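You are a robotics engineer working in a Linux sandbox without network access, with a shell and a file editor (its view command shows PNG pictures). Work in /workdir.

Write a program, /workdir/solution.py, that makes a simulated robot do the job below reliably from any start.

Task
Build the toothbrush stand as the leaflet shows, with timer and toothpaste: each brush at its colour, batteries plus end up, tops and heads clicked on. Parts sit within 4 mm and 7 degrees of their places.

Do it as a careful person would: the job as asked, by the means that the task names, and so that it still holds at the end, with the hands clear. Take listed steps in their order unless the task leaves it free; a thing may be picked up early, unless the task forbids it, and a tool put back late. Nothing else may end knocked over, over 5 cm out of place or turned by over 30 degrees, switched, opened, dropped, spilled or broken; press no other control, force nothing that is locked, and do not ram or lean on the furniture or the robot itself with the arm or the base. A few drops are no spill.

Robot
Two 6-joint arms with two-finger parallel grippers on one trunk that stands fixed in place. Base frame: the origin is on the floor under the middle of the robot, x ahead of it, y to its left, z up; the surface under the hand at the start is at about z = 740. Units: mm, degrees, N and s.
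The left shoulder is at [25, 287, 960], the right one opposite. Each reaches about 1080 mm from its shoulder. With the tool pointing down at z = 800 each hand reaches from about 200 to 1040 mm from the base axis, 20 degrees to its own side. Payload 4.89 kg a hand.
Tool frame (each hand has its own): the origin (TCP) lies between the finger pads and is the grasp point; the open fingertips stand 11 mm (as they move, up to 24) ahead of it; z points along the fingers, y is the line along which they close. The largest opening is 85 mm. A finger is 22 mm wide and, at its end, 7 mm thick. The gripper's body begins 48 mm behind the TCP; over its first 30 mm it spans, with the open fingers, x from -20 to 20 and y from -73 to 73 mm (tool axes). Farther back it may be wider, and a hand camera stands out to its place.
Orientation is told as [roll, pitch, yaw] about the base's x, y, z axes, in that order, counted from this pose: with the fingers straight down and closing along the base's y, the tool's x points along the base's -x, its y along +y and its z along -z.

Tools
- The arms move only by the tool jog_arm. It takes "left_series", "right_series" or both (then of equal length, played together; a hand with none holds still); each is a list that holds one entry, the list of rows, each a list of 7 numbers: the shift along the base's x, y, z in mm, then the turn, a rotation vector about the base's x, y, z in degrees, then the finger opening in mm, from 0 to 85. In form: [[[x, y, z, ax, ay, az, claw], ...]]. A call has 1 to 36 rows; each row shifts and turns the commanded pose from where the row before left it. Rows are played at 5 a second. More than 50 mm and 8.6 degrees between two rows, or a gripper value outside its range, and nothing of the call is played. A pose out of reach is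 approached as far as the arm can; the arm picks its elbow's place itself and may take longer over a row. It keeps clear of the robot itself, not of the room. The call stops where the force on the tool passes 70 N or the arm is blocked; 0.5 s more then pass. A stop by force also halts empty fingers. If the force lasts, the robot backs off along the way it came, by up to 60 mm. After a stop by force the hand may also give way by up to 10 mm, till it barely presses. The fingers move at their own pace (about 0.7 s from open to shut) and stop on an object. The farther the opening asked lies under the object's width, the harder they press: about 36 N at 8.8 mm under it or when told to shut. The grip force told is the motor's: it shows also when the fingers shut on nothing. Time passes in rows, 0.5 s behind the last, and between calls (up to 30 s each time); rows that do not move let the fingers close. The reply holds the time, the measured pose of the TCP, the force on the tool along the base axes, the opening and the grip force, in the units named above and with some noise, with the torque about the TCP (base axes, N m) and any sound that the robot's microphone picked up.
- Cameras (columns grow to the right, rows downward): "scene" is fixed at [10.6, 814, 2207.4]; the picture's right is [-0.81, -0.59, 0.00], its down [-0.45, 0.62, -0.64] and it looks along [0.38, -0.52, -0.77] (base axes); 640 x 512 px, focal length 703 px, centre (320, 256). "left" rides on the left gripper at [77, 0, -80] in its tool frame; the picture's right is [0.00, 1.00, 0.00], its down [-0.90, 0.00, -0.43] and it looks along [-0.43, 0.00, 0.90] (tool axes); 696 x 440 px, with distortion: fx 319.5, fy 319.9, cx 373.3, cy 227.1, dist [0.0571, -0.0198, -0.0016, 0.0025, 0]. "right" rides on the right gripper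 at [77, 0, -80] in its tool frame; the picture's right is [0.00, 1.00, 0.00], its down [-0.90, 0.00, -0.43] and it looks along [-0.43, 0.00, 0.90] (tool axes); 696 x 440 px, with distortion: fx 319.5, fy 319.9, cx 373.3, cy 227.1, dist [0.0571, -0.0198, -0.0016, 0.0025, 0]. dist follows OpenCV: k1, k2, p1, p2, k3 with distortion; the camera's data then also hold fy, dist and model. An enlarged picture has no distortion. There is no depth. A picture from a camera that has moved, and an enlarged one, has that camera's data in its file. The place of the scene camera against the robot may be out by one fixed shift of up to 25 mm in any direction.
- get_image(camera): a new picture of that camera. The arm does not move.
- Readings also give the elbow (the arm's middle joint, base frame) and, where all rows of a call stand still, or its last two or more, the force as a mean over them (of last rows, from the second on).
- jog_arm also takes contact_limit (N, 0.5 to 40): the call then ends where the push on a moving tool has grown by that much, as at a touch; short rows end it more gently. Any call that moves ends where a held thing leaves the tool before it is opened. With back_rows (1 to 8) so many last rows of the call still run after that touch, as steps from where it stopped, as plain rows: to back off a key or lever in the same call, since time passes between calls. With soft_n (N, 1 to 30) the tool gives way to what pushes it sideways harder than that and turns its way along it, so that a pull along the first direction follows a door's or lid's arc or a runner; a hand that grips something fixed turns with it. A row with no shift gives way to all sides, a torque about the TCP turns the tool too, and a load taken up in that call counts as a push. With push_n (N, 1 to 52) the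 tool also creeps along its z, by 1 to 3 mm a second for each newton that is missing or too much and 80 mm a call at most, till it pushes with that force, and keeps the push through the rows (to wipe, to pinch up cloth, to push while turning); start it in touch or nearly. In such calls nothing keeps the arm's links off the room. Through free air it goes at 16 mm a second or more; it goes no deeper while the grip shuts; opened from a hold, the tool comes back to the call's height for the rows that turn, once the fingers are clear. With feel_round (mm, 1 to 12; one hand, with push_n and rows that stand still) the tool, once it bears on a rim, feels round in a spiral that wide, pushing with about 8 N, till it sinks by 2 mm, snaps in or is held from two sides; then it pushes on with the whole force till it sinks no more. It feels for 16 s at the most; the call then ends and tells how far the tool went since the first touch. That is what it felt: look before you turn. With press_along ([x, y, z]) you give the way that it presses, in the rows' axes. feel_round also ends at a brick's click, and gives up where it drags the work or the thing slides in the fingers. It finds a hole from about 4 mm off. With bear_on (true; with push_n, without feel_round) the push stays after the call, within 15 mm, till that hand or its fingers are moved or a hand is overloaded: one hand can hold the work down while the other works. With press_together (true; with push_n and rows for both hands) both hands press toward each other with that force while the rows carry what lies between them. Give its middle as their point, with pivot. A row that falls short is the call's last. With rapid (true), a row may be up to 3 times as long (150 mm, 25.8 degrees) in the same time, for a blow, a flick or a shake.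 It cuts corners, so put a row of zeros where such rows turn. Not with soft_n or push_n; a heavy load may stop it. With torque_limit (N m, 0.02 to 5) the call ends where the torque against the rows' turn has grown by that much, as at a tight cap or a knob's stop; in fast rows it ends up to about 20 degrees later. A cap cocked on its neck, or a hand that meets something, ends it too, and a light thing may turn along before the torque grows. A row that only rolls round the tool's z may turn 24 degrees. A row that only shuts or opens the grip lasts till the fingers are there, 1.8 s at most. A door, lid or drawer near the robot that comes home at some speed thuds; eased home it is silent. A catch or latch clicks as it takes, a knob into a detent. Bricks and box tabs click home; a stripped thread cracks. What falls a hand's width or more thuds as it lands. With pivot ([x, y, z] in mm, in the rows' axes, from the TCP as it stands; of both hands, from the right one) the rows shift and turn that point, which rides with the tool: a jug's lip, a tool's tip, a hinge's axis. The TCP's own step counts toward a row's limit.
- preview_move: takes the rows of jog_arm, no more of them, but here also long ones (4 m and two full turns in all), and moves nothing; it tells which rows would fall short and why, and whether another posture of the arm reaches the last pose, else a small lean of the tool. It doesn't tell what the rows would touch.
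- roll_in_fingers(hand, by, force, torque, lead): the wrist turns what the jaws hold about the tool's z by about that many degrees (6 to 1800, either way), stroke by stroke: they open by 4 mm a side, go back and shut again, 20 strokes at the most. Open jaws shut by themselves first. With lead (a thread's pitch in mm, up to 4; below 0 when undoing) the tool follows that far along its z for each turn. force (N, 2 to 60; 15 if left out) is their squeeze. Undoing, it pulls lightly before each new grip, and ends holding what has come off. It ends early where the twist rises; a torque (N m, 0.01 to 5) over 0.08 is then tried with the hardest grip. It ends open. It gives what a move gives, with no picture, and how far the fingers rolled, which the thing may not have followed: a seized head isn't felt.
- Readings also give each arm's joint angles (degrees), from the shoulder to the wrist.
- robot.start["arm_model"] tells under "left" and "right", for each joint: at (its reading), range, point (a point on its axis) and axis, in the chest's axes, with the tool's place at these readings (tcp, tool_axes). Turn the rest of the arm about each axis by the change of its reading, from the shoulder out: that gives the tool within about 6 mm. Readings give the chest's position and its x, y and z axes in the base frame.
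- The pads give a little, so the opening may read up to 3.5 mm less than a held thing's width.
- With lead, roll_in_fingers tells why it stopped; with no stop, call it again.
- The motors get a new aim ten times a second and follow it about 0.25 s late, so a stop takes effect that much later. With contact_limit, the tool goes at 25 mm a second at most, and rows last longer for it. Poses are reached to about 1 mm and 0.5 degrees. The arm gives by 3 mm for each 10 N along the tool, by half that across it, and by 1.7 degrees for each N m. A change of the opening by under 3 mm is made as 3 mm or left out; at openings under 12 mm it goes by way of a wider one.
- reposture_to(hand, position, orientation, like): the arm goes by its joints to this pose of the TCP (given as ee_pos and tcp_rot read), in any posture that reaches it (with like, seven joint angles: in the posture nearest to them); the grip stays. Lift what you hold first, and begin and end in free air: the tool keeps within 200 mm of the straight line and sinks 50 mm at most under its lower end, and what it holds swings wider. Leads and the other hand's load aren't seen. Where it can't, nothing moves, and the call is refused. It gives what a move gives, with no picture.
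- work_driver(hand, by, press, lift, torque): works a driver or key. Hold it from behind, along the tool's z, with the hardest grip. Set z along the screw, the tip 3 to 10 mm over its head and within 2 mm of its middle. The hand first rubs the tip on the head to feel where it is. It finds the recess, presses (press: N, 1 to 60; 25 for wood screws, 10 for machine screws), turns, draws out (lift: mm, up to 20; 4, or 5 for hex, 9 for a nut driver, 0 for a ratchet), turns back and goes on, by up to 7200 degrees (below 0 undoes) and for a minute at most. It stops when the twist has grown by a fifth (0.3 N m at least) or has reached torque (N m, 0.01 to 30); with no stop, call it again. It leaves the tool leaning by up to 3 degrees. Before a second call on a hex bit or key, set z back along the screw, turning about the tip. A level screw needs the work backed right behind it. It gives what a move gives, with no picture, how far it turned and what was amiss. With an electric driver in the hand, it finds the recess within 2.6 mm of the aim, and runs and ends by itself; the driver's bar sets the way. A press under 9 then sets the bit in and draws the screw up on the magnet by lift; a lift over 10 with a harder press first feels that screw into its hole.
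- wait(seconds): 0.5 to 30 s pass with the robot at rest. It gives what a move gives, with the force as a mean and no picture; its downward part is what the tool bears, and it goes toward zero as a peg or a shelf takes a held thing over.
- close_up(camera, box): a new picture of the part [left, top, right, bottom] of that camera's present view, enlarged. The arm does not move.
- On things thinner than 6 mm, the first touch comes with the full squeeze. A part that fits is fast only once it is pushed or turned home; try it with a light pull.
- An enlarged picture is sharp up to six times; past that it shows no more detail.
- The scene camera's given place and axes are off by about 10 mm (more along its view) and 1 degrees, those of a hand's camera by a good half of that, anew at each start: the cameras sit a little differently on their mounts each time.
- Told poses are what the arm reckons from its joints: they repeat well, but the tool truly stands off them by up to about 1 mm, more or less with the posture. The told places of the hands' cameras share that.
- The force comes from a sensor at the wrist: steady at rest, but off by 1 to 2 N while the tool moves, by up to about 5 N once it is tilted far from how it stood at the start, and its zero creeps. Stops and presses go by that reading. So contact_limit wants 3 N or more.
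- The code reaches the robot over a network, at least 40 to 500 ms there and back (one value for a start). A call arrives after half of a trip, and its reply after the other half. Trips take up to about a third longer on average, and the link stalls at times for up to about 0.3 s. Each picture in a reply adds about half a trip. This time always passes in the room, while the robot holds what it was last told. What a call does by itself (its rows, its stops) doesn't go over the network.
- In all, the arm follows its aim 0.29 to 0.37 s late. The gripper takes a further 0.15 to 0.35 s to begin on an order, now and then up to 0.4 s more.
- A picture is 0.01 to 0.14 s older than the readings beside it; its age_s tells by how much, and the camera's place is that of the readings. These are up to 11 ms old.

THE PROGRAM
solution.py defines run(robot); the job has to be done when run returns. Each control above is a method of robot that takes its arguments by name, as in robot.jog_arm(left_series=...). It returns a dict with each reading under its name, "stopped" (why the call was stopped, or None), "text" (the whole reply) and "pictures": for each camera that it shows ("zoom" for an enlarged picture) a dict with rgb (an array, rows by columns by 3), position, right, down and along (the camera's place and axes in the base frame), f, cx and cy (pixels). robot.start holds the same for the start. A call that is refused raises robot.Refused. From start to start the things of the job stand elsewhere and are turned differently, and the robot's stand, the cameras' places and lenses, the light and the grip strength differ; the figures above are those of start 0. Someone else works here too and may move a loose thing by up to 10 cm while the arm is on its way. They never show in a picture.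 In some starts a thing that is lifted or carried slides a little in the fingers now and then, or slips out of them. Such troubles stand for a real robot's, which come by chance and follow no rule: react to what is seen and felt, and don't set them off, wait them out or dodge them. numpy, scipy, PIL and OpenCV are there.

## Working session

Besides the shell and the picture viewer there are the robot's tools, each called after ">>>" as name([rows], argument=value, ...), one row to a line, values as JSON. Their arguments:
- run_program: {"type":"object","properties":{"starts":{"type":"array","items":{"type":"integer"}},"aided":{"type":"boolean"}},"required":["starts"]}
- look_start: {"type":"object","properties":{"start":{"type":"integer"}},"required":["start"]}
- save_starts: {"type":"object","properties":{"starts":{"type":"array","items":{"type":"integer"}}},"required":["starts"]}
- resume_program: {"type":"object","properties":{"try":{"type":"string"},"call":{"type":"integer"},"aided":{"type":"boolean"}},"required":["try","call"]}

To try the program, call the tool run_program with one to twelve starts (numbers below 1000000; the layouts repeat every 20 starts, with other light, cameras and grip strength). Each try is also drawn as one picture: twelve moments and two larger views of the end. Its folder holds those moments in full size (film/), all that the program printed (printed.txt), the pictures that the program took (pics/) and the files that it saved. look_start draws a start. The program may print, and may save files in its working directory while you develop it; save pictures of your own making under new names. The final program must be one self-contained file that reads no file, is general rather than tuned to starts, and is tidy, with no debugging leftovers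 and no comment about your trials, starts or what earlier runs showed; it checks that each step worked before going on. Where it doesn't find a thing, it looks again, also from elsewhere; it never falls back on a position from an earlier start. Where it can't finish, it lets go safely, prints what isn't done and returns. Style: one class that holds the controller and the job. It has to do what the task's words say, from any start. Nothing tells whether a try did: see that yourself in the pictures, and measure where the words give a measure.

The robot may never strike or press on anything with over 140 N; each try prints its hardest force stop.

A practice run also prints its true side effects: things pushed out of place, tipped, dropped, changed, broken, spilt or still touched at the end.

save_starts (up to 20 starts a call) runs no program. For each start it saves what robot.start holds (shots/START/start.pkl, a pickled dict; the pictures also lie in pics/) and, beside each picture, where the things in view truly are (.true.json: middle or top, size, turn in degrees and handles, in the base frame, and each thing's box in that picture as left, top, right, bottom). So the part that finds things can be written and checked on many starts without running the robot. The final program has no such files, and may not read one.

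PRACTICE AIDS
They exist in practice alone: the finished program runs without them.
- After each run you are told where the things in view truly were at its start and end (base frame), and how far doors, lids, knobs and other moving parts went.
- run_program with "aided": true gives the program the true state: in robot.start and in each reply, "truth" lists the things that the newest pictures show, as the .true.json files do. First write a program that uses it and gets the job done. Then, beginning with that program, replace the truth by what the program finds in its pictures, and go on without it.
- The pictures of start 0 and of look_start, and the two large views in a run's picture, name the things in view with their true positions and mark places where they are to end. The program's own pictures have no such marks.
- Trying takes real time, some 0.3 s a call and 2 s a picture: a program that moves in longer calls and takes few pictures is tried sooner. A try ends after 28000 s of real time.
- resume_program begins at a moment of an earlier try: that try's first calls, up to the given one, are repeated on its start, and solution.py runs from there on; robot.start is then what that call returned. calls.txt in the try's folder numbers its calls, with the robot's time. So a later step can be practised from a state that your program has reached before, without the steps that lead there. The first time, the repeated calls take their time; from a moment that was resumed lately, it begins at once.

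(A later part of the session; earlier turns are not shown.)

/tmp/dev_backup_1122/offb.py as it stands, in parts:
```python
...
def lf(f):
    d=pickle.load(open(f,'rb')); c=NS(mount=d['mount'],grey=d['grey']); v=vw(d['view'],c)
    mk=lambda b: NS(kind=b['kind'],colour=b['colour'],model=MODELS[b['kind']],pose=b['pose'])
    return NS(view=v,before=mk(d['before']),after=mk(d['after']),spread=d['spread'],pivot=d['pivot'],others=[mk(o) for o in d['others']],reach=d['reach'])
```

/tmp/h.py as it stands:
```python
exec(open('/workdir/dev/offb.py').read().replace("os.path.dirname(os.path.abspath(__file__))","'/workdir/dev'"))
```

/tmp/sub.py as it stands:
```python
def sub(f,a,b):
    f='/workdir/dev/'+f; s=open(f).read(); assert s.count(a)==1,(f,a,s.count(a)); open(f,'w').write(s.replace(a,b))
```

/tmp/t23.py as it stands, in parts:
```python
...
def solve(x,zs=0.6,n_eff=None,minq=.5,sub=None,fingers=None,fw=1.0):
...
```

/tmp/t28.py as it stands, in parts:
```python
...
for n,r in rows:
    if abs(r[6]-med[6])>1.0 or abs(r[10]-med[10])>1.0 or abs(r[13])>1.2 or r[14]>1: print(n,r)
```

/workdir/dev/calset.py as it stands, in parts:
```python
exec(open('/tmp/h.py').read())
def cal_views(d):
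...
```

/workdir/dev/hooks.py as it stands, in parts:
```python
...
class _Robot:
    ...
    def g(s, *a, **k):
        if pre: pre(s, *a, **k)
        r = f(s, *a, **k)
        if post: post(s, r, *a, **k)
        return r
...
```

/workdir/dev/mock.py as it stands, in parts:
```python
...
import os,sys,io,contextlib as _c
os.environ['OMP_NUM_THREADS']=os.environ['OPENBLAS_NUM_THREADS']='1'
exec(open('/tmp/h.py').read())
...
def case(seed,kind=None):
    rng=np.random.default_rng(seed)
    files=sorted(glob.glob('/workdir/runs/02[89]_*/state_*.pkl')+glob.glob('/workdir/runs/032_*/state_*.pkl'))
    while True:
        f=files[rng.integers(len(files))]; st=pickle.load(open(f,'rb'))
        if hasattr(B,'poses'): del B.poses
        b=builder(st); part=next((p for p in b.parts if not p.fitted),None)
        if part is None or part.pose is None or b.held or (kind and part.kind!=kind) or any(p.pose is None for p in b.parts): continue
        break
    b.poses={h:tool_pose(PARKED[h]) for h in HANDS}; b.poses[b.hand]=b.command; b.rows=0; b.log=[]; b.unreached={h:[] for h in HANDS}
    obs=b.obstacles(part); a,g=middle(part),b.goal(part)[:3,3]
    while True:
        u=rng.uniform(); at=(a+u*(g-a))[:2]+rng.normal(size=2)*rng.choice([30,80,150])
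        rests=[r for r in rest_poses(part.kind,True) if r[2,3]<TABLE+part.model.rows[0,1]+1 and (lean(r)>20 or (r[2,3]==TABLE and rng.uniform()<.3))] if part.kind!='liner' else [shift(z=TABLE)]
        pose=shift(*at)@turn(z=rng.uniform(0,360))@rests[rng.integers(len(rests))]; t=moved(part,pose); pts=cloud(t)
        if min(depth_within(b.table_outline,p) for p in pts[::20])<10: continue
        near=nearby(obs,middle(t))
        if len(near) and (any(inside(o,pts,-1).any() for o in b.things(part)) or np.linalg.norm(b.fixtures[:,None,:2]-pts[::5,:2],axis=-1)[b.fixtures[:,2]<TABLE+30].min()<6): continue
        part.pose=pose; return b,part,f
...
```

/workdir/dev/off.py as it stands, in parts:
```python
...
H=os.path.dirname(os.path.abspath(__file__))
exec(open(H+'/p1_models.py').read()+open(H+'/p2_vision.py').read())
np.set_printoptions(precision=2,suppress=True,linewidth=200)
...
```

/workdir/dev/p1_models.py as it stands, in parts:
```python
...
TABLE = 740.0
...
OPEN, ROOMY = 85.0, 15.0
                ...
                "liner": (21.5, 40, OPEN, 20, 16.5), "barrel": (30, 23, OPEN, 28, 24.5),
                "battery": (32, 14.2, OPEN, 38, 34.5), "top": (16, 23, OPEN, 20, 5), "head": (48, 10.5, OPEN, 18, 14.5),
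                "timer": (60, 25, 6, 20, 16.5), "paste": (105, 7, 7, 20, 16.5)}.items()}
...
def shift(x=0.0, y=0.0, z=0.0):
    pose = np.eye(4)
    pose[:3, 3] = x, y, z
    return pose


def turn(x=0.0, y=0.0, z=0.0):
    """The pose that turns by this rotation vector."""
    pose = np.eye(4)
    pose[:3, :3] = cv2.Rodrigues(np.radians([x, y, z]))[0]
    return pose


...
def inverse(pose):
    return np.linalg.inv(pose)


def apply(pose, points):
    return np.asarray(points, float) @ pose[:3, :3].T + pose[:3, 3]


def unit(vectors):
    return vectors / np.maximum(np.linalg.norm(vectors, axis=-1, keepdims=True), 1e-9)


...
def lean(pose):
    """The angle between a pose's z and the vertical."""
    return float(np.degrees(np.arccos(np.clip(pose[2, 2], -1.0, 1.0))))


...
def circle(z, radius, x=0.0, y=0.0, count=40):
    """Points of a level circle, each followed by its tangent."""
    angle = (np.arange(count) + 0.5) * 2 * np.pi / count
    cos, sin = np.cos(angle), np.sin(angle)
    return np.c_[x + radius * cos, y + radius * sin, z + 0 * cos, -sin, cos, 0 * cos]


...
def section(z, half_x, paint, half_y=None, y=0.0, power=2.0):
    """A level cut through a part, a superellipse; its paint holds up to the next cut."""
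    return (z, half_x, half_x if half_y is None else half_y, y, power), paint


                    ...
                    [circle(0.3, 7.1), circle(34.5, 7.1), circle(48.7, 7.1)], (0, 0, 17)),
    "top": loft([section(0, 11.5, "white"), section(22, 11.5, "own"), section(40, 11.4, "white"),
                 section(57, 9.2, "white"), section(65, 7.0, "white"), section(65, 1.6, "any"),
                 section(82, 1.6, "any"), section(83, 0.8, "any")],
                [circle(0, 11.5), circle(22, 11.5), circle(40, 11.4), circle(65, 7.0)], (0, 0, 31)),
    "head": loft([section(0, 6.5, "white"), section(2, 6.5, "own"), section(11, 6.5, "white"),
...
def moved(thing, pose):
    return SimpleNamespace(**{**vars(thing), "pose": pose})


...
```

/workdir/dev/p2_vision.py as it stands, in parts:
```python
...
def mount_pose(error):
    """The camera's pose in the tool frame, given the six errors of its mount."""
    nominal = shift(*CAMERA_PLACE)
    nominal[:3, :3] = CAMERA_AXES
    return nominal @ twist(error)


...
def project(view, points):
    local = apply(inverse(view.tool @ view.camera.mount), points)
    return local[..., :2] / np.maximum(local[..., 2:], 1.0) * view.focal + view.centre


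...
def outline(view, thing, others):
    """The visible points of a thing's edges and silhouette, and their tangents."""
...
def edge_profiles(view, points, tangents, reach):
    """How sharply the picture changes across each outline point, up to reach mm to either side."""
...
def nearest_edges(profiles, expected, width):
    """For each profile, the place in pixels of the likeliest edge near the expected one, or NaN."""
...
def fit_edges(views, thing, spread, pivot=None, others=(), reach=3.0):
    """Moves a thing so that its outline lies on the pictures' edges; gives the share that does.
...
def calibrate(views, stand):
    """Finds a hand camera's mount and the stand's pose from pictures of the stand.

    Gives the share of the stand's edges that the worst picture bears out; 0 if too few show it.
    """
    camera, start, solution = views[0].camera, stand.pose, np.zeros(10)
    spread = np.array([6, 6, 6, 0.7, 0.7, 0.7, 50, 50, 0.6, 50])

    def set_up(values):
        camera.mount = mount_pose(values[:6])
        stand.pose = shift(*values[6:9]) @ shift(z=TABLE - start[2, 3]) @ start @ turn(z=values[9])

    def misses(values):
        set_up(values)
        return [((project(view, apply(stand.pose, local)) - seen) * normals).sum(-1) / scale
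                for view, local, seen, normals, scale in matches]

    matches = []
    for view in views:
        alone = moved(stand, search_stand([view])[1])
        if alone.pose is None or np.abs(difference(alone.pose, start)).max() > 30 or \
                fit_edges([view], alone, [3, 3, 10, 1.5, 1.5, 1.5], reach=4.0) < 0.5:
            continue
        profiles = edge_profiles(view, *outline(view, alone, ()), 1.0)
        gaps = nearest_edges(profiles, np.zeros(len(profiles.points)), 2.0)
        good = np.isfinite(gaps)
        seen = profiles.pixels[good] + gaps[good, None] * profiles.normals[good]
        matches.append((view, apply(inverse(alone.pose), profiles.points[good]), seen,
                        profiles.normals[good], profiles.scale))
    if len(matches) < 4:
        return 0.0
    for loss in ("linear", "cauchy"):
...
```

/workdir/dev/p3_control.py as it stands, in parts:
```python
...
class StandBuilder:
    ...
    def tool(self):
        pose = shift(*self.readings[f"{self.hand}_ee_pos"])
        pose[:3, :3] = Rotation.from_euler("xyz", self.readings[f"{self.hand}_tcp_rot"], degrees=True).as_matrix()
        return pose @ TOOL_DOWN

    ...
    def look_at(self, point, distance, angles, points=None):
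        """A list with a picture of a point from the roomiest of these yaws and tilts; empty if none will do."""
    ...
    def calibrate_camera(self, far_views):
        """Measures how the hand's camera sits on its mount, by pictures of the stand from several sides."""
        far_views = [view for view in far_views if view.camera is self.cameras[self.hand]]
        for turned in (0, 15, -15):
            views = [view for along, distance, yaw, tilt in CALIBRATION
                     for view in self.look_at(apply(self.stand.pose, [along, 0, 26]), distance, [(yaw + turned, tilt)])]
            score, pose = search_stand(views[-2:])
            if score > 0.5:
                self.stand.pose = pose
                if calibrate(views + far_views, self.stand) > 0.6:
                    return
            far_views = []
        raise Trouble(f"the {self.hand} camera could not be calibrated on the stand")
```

View /tmp/o.png

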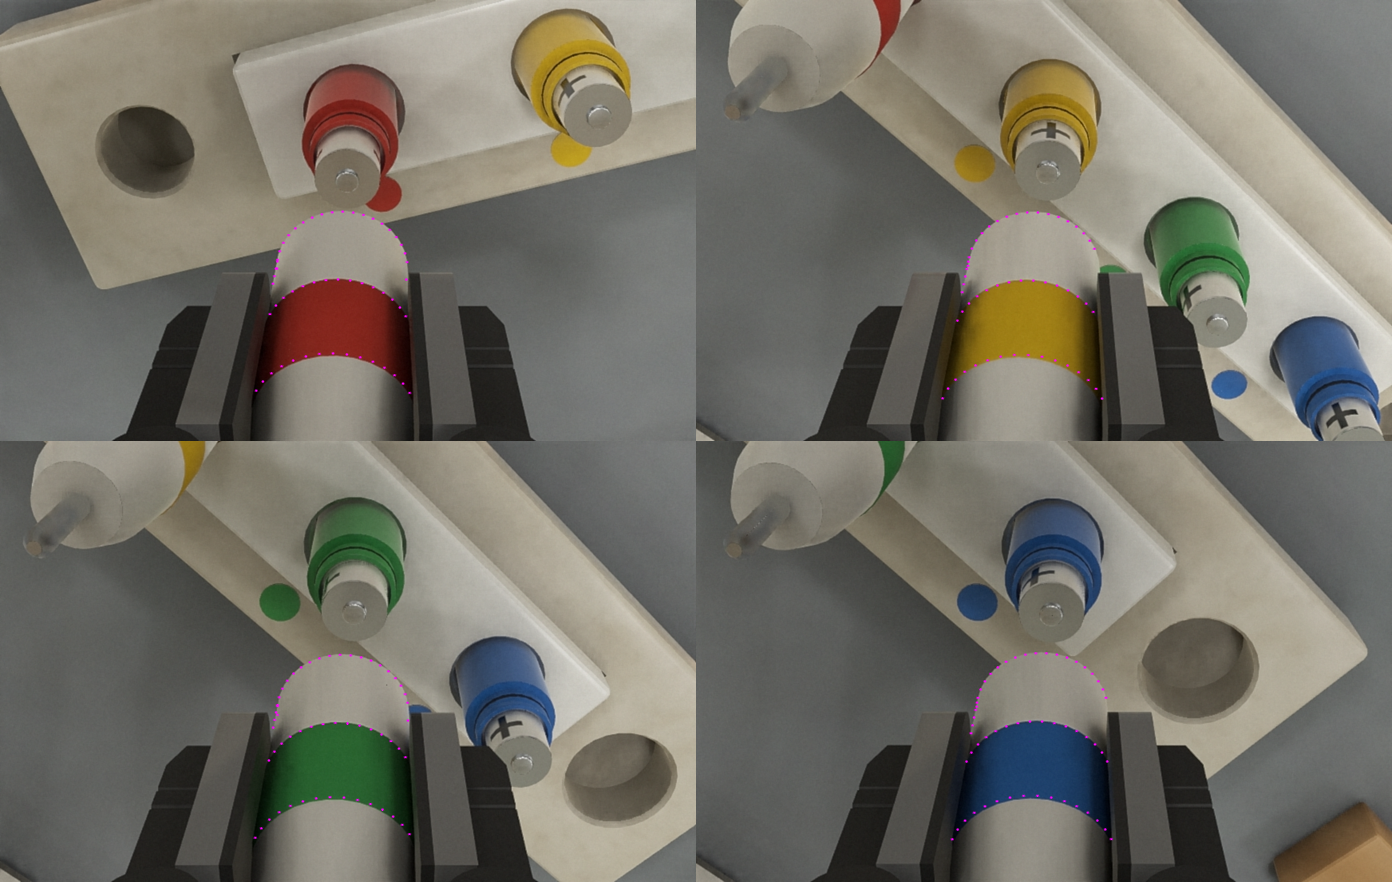

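```bash
cd /workdir/dev; cat > /tmp/t30.py <<'EOF'
import os
os.environ['OMP_NUM_THREADS']=os.environ['OPENBLAS_NUM_THREADS']='1'
exec(open('/tmp/h.py').read())
kind=sys.argv[1]; D=[]
for d in sorted(glob.glob('/workdir/runs/02[89]_*')+glob.glob('/workdir/runs/03[2-7]_*')):
    if d[-3:] in('159','145','140'): continue
    for f in sorted(glob.glob(d+f'/f*_measure_grip_{kind}_*.pkl')):
        x=lf(f); T=x.view.tool
        if lean(T)<170 or lean(x.before.pose)>10: continue
        t=moved(x.before,x.before.pose); q=fit_edges([x.view],t,[2,1,1,.15,1,0.01],x.pivot,reach=3.0)
        if q<.7: continue
        pts,tan=outline(x.view,t,()); p=edge_profiles(x.view,pts,tan,1.0); g=nearest_edges(p,np.zeros(len(pts)),.5*p.scale); ok=np.isfinite(g)
        loc=apply(inverse(t.pose),pts); ring=np.abs((tan@t.pose[:3,:3])[:,2])<.3
        x.view.rgb=x.view.smooth=None
        D.append((x.view,x.before.pose,loc[ok],ring[ok],p.pixels[ok]+g[ok,None]*p.normals[ok],p.normals[ok],p.scale))
zs=sorted({round(z,1) for d in D for z in d[2][d[3],2].round(1)}); print(len(D),zs,[sum((np.abs(d[2][d[3],2]-z)<.11).sum() for d in D) for z in zs])
def f(v,full=False):
    out=[]; S=[]
    for view,pose,loc,ring,seen,n,sc in D:
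        L=loc.copy(); rad=unit(loc*[1,1,0])
        for i,z in enumerate(zs):
            m=ring&(np.abs(loc[:,2]-z)<.11); L[m]+=rad[m]*v[2*i]+[0,0,v[2*i+1]]
        L[~ring]+=rad[~ring]*v[-1]
        P=apply(pose,L); r=((project(view,P)-seen)*n).sum(-1)/sc
        J=np.stack([((project(view,P+.01*a)-project(view,P))*n).sum(-1)/sc*100 for a in (view.tool[:3,0],view.tool[:3,1],view.tool[:3,2])],1)
        s=np.zeros(3)
        for _ in range(4):
            w=1/(1+((r+J@s)/.2)**2) if _ else np.ones(len(r)); s=-np.linalg.solve((J.T*w)@J+np.diag([0,0,.1**2/.5**2*10]),(J.T*w)@r)
        out.append(r+J@s); S.append(s)
    if full: return np.array(S)
    return np.concatenate(out+[v*.3,[30*np.mean(S,0)[2],30*np.mean(S,0)[0]]])
s=least_squares(f,np.zeros(2*len(zs)+1),loss='cauchy',f_scale=.15,diff_step=None)
for i,z in enumerate(zs): print('ring',z,'dr %.2f dz %.2f'%tuple(s.x[2*i:2*i+2]))
print('side dr %.2f'%s.x[-1],'rms',np.median(np.abs(s.fun)),'before',np.median(np.abs(f(s.x*0))),'shift mean',f(s.x,1).mean(0),f(s.x,1).std(0))
EOF
(python /tmp/t30.py top; python /tmp/t30.py battery) > /tmp/o1.txt 2>&1 & (python /tmp/t30.py barrel;  python /tmp/t30.py timer) > /tmp/o2.txt 2>&1; wait; cat /tmp/o1.txt /tmp/o2.txt
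```

```text
69 [np.float64(0.0), np.float64(22.0), np.float64(40.0)] [np.int64(1418), np.int64(1048), np.int64(1056)]
ring 0.0 dr 0.06 dz 0.02
ring 22.0 dr -0.01 dz -0.04
ring 40.0 dr -0.15 dz 0.46
side dr 0.06 rms 0.03392112134111228 before 0.08975981100632646 shift mean [ 0.  -0.2 -0. ] [0.24 0.37 0.27]
72 [np.float64(0.3), np.float64(34.5), np.float64(48.7)] [np.int64(1648), np.int64(990), np.int64(1003)]
ring 0.3 dr -0.16 dz 6.09
ring 34.5 dr -0.12 dz 5.24
ring 48.7 dr -0.25 dz 3.87
side dr -0.16 rms 0.06781469468039503 before 0.13235630313156743 shift mean [3.1  0.04 0.  ] [0.34 0.3  0.25]
91 [np.float64(0.4), np.float64(50.0), np.float64(58.0)] [np.int64(1834), np.int64(1363), np.int64(2434)]
ring 0.4 dr 0.33 dz 0.16
ring 50.0 dr 0.11 dz -1.09
ring 58.0 dr 0.12 dz -1.06
side dr 0.16 rms 0.04371483749951255 before 0.07933763026968285 shift mean [-1.02 -0.08  0.  ] [0.26 0.33 0.43]
5 [np.float64(0.4), np.float64(12.0), np.float64(73.0), np.float64(84.6)] [np.int64(93), np.int64(120), np.int64(79), np.int64(122)]
ring 0.4 dr -0.14 dz 0.70
ring 12.0 dr -0.05 dz 0.38
ring 73.0 dr 0.04 dz 0.26
ring 84.6 dr -0.24 dz -0.66
side dr -0.15 rms 0.12437329218945407 before 0.15465533332652018 shift mean [-0.    0.16 -0.  ] [0.64 0.12 0.79]
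```

```bash
cd /workdir/dev; sed -i 's/\[30\*np.mean(S,0)\[2\],30\*np.mean(S,0)\[0\]\]/np.repeat([np.mean(S,0)[2],np.mean(S,0)[0]],500)/' /tmp/t30.py; (python /tmp/t30.py top; python /tmp/t30.py battery) > /tmp/o1.txt 2>&1 & (python /tmp/t30.py barrel) > /tmp/o2.txt 2>&1; wait; cat /tmp/o1.txt /tmp/o2.txt
```

```text
69 [np.float64(0.0), np.float64(22.0), np.float64(40.0)] [np.int64(1418), np.int64(1048), np.int64(1056)]
ring 0.0 dr 0.06 dz 0.02
ring 22.0 dr -0.01 dz -0.04
ring 40.0 dr -0.15 dz 0.46
side dr 0.06 rms 0.02346636303047735 before 0.1231621413957038 shift mean [ 0.  -0.2 -0. ] [0.24 0.37 0.27]
72 [np.float64(0.3), np.float64(34.5), np.float64(48.7)] [np.int64(1648), np.int64(990), np.int64(1003)]
ring 0.3 dr 0.12 dz 0.73
ring 34.5 dr 0.17 dz 1.27
ring 48.7 dr 0.02 dz 0.42
side dr 0.11 rms 0.05267496665491338 before 0.16672600518324052 shift mean [ 0.    0.04 -0.  ] [0.25 0.27 0.26]
91 [np.float64(0.4), np.float64(50.0), np.float64(58.0)] [np.int64(1834), np.int64(1363), np.int64(2434)]
ring 0.4 dr 0.18 dz 1.91
ring 50.0 dr -0.04 dz 0.03
ring 58.0 dr -0.01 dz -0.06
side dr 0.01 rms 0.03728051820303305 before 0.09360076969792724 shift mean [-0.   -0.08  0.  ] [0.25 0.33 0.42]
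```

```bash
cd /workdir/dev; cat > /tmp/e2.py <<'EOF'
exec(open('/tmp/sub.py').read())
sub('p1_models.py','''section(22, 11.5, "own"), section(40, 11.4, "white"),''','''section(22, 11.5, "own"), section(40.4, 11.25, "white"),''')
sub('p1_models.py','''[circle(0, 11.5), circle(22, 11.5), circle(40, 11.4), circle(65, 7.0)]''','''[circle(0, 11.55), circle(22, 11.5), circle(40.45, 11.25), circle(65, 7.0)]''')
sub('p1_models.py','''"top": (16, 23, OPEN, 20, 5)''','''"top": (16, 23, OPEN, 20, 4)''')
sub('p3_control.py','''                     for view in self.look_at(apply(self.stand.pose, [along, 0, 26]), distance, [(yaw + turned, tilt)])]''',
'''                     for view in self.look_at(apply(self.stand.pose, [along, 0, 26]), distance,
                                              [(yaw + turned, tilt + more) for more in (0, 20, -20, 40)])]''')
sub('p2_vision.py','''    Gives the share of the stand's edges that the worst picture bears out; 0 if too few show it.
    """
    camera, start, solution = views[0].camera, stand.pose, np.zeros(10)
    spread = np.array([6, 6, 6, 0.7, 0.7, 0.7, 50, 50, 0.6, 50])

    def set_up(values):
        camera.mount = mount_pose(values[:6])
        stand.pose = shift(*values[6:9]) @ shift(z=TABLE - start[2, 3]) @ start @ turn(z=values[9])
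''','''    Gives the share of the stand's edges that a middling picture bears out; 0 if too few show it.
    """
    camera, start, solution = views[0].camera, stand.pose, np.zeros(9)
    spread = np.array([6, 6, 6, 0.7, 0.7, 0.7, 50, 50, 50])

    def set_up(values):
        camera.mount = mount_pose(values[:6])
        stand.pose = shift(*values[6:8], TABLE - start[2, 3]) @ start @ turn(z=values[8])
''')
sub('p2_vision.py',"reach=4.0) < 0.5:\n            continue\n        profiles","reach=4.0) < 0.7:\n            continue\n        profiles")
EOF
python /tmp/e2.py
sed -e 's/for sp in (.*):$/for sp in ([1.5,1,.5,.15,1,spin],[1.5,1,1.5,.15,1,spin],[2,1,2.5,.15,3,spin]):/' -e 's/abs(r\[6\]-med\[6\])>1.0 or abs(r\[10\]-med\[10\])>1.0 or/abs(r[6]-med[6])>.9 or/' /tmp/t28.py > /tmp/t31.py
(python /tmp/t31.py top; python /tmp/t31.py battery; python /tmp/t31.py paste; python /tmp/t31.py liner) > /tmp/o1.txt 2>&1 & (python /tmp/t31.py barrel;  python /tmp/t31.py head; python /tmp/t31.py timer) > /tmp/o2.txt 2>&1; wait; cat /tmp/o1.txt /tmp/o2.txt | cut -c1-140
```

```text
87 cols: (share dx dz tilt) x3, true dx dz tilt
med [ 0.98 -0.02 -0.03  0.05  0.98  0.04 -0.14  0.    0.98  0.09 -0.27 -0.02 -0.18 -0.1   0.  ]
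mad [0.02 0.19 0.06 0.22 0.02 0.16 0.3  0.13 0.02 0.21 0.39 0.14 0.52 0.45 0.  ]
035_start159 f078p_blue [ 0.98 -0.96 -0.21  0.68  0.98 -0.5  -1.1   0.41  0.98 -0.31 -1.45  0.31   nan   nan   nan]
037_start156 f052op_red [ 0.98  0.45  0.16 -0.37  0.98  0.06  0.87 -0.15  0.98 -0.13  1.23 -0.05 -0.82  0.2   1.  ]
037_start156 f060yellow [ 0.95  0.24  0.17 -0.44  0.96 -0.13  0.88 -0.22  0.96 -0.32  1.21 -0.13 -1.14 -0.7   1.  ]
037_start156 f068_green [ 0.96  0.59  0.14 -0.67  0.98  0.26  0.78 -0.45  0.98  0.19  0.83 -0.51   nan   nan   nan]
037_start159 f067_green [ 1.   -1.3  -0.35  1.19  1.   -0.62 -1.68  0.78  0.98 -0.41 -2.04  0.72   nan   nan   nan]
037_start159 f069_green [ 1.   -0.03 -0.21  1.1   1.    0.44 -1.14  0.81  1.    0.59 -1.35  0.82   nan   nan   nan]
037_start159 f071_green [ 0.97  0.33 -0.6   1.32  0.98  0.63 -1.31  0.91  0.98  0.65 -1.26  1.     nan   nan   nan]
90 cols: (share dx dz tilt) x3, true dx dz tilt
med [ 0.96 -0.23 -0.08  0.19  0.95 -0.05 -0.44  0.11  0.96  0.11 -0.78  0.06  0.04 -0.15  0.  ]
mad [0.04 0.21 0.04 0.2  0.05 0.21 0.22 0.14 0.04 0.2  0.31 0.19 0.48 0.44 0.  ]
037_start140 f043purple [ 0.9  -0.78 -0.29  1.41  0.92 -0.12 -1.58  1.09  0.97  0.05 -1.78  1.18  1.21 -0.65  0.  ]
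037_start140 f045purple [ 0.63 -0.78 -0.26  1.22  0.59  2.05  0.36  0.57  0.98  3.58 -2.19  5.27  2.58 -0.77  4.  ]
037_start140 f047purple [ 0.48 -0.26 -0.22  0.93  0.59  1.07 -2.22  1.1   0.96  5.26 -3.73  4.97  3.42  0.09  4.  ]
037_start140 f050purple [ 0.87 -0.6  -0.14  0.35  0.93 -0.38 -0.68  0.39  0.9  -0.09 -1.13  0.37  0.07  2.79  0.  ]
22 cols: (share dx dz tilt) x3, true dx dz tilt
med [ 0.63 -0.05 -0.15  0.56  0.65  0.22 -1.07  0.63  0.66  0.6  -1.56  1.2   0.2  -0.1   0.  ]
mad [0.06 0.22 0.08 0.21 0.07 0.2  0.75 0.28 0.11 0.39 1.06 0.38 0.61 0.3  0.  ]
037_start156 f105e_teal [ 0.5  -0.65 -0.24  0.5   0.53  0.25 -2.72  0.66  0.58  1.02 -4.17  1.26 -0.23 -0.19  1.  ]
037_start156 f107e_teal [ 0.59 -0.34 -0.17  0.3   0.59 -0.07 -1.    0.26  0.6   0.18 -1.31  0.59 -1.47  3.26  0.  ]
037_start156 f109e_teal [ 0.74  0.67  0.02  0.66  0.73  0.47  0.46  0.51  0.76  0.76  0.38  1.17 -0.64  3.44  1.  ]
037_start156 f112e_teal [ 0.59 -0.1  -0.19  0.59  0.56  0.18 -1.08  0.52  0.58  0.47 -1.52  0.91 -0.04 -1.44  0.  ]
37 cols: (share dx dz tilt) x3, true dx dz tilt
med [ 0.93  0.34 -0.19  0.22  0.93  0.29 -0.2   0.21  0.94  0.28 -0.29  0.2   0.28  0.12  0.  ]
mad [0.04 0.43 0.52 0.15 0.03 0.34 0.69 0.15 0.03 0.35 0.62 0.16 0.38 0.47 0.  ]
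s/028_start0 f004r_None [ 0.64  2.43  1.26  1.61  0.86  0.22  3.31  0.37  0.86  0.22  3.33  0.39 -0.49  4.37  0.  ]
034_start131 f002r_None [ 0.94 -0.39  0.73  0.12  0.94 -0.43  0.8   0.09  0.94 -0.44  0.81  0.09  0.49 -0.1   0.  ]
035_start145 f002r_None [0.6  2.47 1.19 1.28 0.95 0.06 3.73 0.11 0.94 0.05 3.75 0.11 0.24 3.69 0.  ]
035_start151 f002r_None [ 0.91  1.34 -1.44  0.    0.93  1.46 -1.64  0.08  0.93  1.47 -1.66  0.09  1.82  0.41  0.  ]
037_start140 f002r_None [ 0.88  0.63 -1.19  0.22  0.88  0.75 -1.39  0.24  0.88  0.77 -1.41  0.26  0.51  0.3   0.  ]
037_start140 f006r_None [ 0.97 -0.03 -0.03  0.48  0.97 -0.02 -0.03  0.48  0.97 -0.01 -0.03  0.51  0.27  1.94  1.  ]
037_start140 f009r_None [ 0.93  0.95 -1.24  0.24  0.94  1.07 -1.43  0.28  0.95  1.09 -1.45  0.3   1.16 -0.29  0.  ]
037_start140 f011r_None [ 0.91  0.11 -0.19  0.27  0.92  0.13 -0.22  0.27  0.91  0.14 -0.23  0.29 -0.08  1.84  0.  ]
037_start140 f013r_None [ 0.61  2.    0.16  2.66  0.56  1.38  0.84  2.04  0.97  2.05 -0.47  5.01  0.46  1.24  5.  ]
037_start140 f016r_None [ 0.95  0.93 -1.2   0.22  0.95  1.03 -1.36  0.26  0.94  1.04 -1.38  0.27  0.49  0.4   0.  ]
037_start140 f018r_None [ 0.55  1.64  0.06  2.44  0.59  1.19  0.32  2.33  0.59  2.19 -0.47  3.11  0.6   1.28  4.  ]
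037_start144 f002r_None [ 0.66  2.08  1.04  1.    0.92 -0.1   3.12  0.21  0.93 -0.12  3.15  0.2  -1.21  2.4   0.  ]
037_start146 f002r_None [ 0.95 -0.07  0.7   0.17  0.95 -0.1   0.77  0.16  0.95 -0.1   0.78  0.16 -0.22 -0.2   0.  ]
037_start156 f002r_None [ 0.94 -0.    1.17  0.09  0.95 -0.02  1.24  0.07  0.95 -0.02  1.25  0.07  0.27 -0.3   0.  ]
115 cols: (share dx dz tilt) x3, true dx dz tilt
med [ 0.98 -0.61 -0.03 -0.59  0.98 -0.58 -0.09 -0.63  0.98 -0.45 -0.48 -0.83  0.    0.    0.  ]
mad [0.02 0.24 0.07 0.18 0.02 0.22 0.28 0.14 0.02 0.27 0.44 0.16 0.63 0.45 0.  ]
028_start104 f012yellow [ 0.97 -1.57 -0.3  -0.12  0.96 -1.11 -1.21 -0.47  0.98 -0.82 -1.89 -0.79 -0.99 -2.61  0.  ]
033_start136 f016el_red [  0.51  -0.44   0.18  -2.27   0.44  -0.32  -0.1   -0.59   0.56  -1.01   0.67  -3.51   1.99   0.3  180.  ]
033_start136 f026el_red [  0.47  -2.82  -0.21   0.4    0.53  -2.45  -1.01   0.17   0.52  -3.26   2.54  -5.48  -5.55  12.84 180.  ]
033_start136 f028el_red [  0.58  -0.26   0.06  -0.18   0.58  -0.32   0.26  -0.11   0.58  -0.42   0.44  -0.07  -2.6    5.19 176.  ]
033_start136 f030el_red [  0.6    0.09   0.02  -0.09   0.6    0.06   0.09  -0.07   0.6    0.04   0.09  -0.09  -2.1    5.67 176.  ]
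033_start136 f033el_red [  0.45   0.34   0.12  -0.96   0.55  -0.54   2.02  -2.83   0.63  -0.27   0.68  -3.59   0.77   2.83 180.  ]
033_start136 f041el_red [  0.38  -1.31   0.01  -0.6    0.38  -1.45   0.48  -1.06   0.53  -3.01   2.17  -5.44  -5.97  11.96 180.  ]
033_start136 f043el_red [  0.57   0.11  -0.04   0.02   0.58   0.15  -0.14   0.     0.58   0.18  -0.22  -0.02  -5.39   8.48 174.  ]
033_start136 f045el_red [  0.57   0.72  -0.02   0.86   0.57   0.79  -0.12   0.84   0.58   0.93   0.03   1.12  -4.92   8.27 173.  ]
035_start145 f007el_red [ 0.98 -0.71  0.17 -0.83  0.94 -1.02  0.82 -0.66  0.94 -1.22  0.98 -0.73  0.06 -0.5   0.  ]
035_start151 f007el_red [ 0.97 -0.45 -0.27  0.13  0.96 -0.1  -1.13 -0.2   0.97  0.09 -1.71 -0.46  0.78 -0.5   0.  ]
035_start151 f012yellow [ 0.99 -0.68 -0.26 -0.06  0.99 -0.35 -1.04 -0.35  0.99 -0.14 -1.64 -0.61  0.43 -0.6   0.  ]
035_start153 f017_green [ 0.96 -1.55 -0.33  0.26  1.   -1.06 -1.42 -0.14  1.   -0.8  -2.06 -0.41 -0.11 -1.9   0.  ]
037_start140 f023el_red [ 0.87 -1.   -0.4   0.92  0.97 -0.13 -2.26  0.36  1.    0.49 -3.61 -0.07  1.65 -0.81  0.  ]
037_start140 f028yellow [ 0.87 -1.32 -0.37  0.87  0.96 -0.46 -2.13  0.38  0.99  0.16 -3.48 -0.04  0.96 -0.59  0.  ]
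037_start140 f033_green [ 0.9  -1.51 -0.44  0.93  0.93 -0.58 -2.35  0.38  0.95 -0.05 -3.49  0.03  0.62 -0.6   1.  ]
037_start140 f038l_blue [ 0.88 -1.55 -0.35  0.79  0.93 -0.67 -2.15  0.28  0.97 -0.17 -3.2  -0.04  0.57  0.4   0.  ]
77 cols: (share dx dz tilt) x3, true dx dz tilt
med [ 0.97 -0.07  0.03  0.04  0.96 -0.13  0.21 -0.06  0.96 -0.21  0.28 -0.15  2.21 -0.    0.  ]
mad [0.02 0.28 0.11 0.54 0.03 0.4  0.58 0.52 0.03 0.48 0.69 0.69 0.74 0.47 0.  ]
/028_start19 f087ad_red [ 0.99  0.16  0.09 -0.06  0.99 -0.03  0.53 -0.08  0.99 -0.21  0.92 -0.1  -4.25  1.59  0.  ]
/028_start19 f098yellow [ 0.98 -0.28  0.02  0.05  0.99 -0.31  0.1   0.07  0.96 -0.65  0.57 -0.84  1.22  1.76  0.  ]
032_start118 f081ad_red [ 0.94 -0.15  0.05 -0.51  0.94  0.26 -0.7   0.31  0.95 -0.51  0.67 -1.31  2.89  0.21  0.  ]
032_start118 f086yellow [ 0.92  0.01 -0.15  0.34  0.92  0.24 -0.74  0.21  0.93  0.4  -1.12  0.13  2.9   0.03  0.  ]
032_start122 f108d_blue [ 0.95  0.53  0.2  -0.38  0.96  0.09  1.23 -0.18  0.96 -0.6   2.56 -0.9    nan   nan   nan]
035_start153 f087_green [ 0.99 -0.35  0.1  -0.46  0.97 -0.98  1.24 -1.23  0.99 -0.66  0.75 -0.32   nan   nan   nan]
037_start144 f076ad_red [ 0.97  1.55  0.32 -0.39  0.97  0.93  1.67 -0.11  0.97  1.05  1.68  0.87  2.49  2.03  1.  ]
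037_start156 f080ad_red [ 0.95  0.08  0.11 -0.04  0.96 -0.88  1.63 -1.73  0.95 -0.35  1.    0.17  1.78 -0.29  0.  ]
21 cols: (share dx dz tilt) x3, true dx dz tilt
med [ 0.64 -0.18  0.32 -0.14  0.65 -0.46  1.38  0.23  0.66 -0.53  1.81  0.34 -0.   -0.    0.  ]
mad [0.05 0.33 0.19 0.3  0.07 0.23 0.59 0.31 0.07 0.61 0.54 0.65 0.38 0.44 0.  ]
028_start104 f099orange [ 0.59 -0.47  0.49 -0.4   0.65 -2.75  2.46 -0.61  0.64 -2.87  2.67 -0.55 -0.73 -0.7   0.  ]
037_start144 f096orange [ 0.66 -2.01  0.4  -1.41  0.8  -2.92  2.89 -0.88  0.77 -3.05  3.05 -0.9  -0.89  0.    0.  ]
037_start156 f100orange [ 0.56 -1.16  0.04 -0.73  0.68 -3.1   2.74 -0.64  0.57  0.8   1.81  1.62  0.09 -0.4   0.  ]
```

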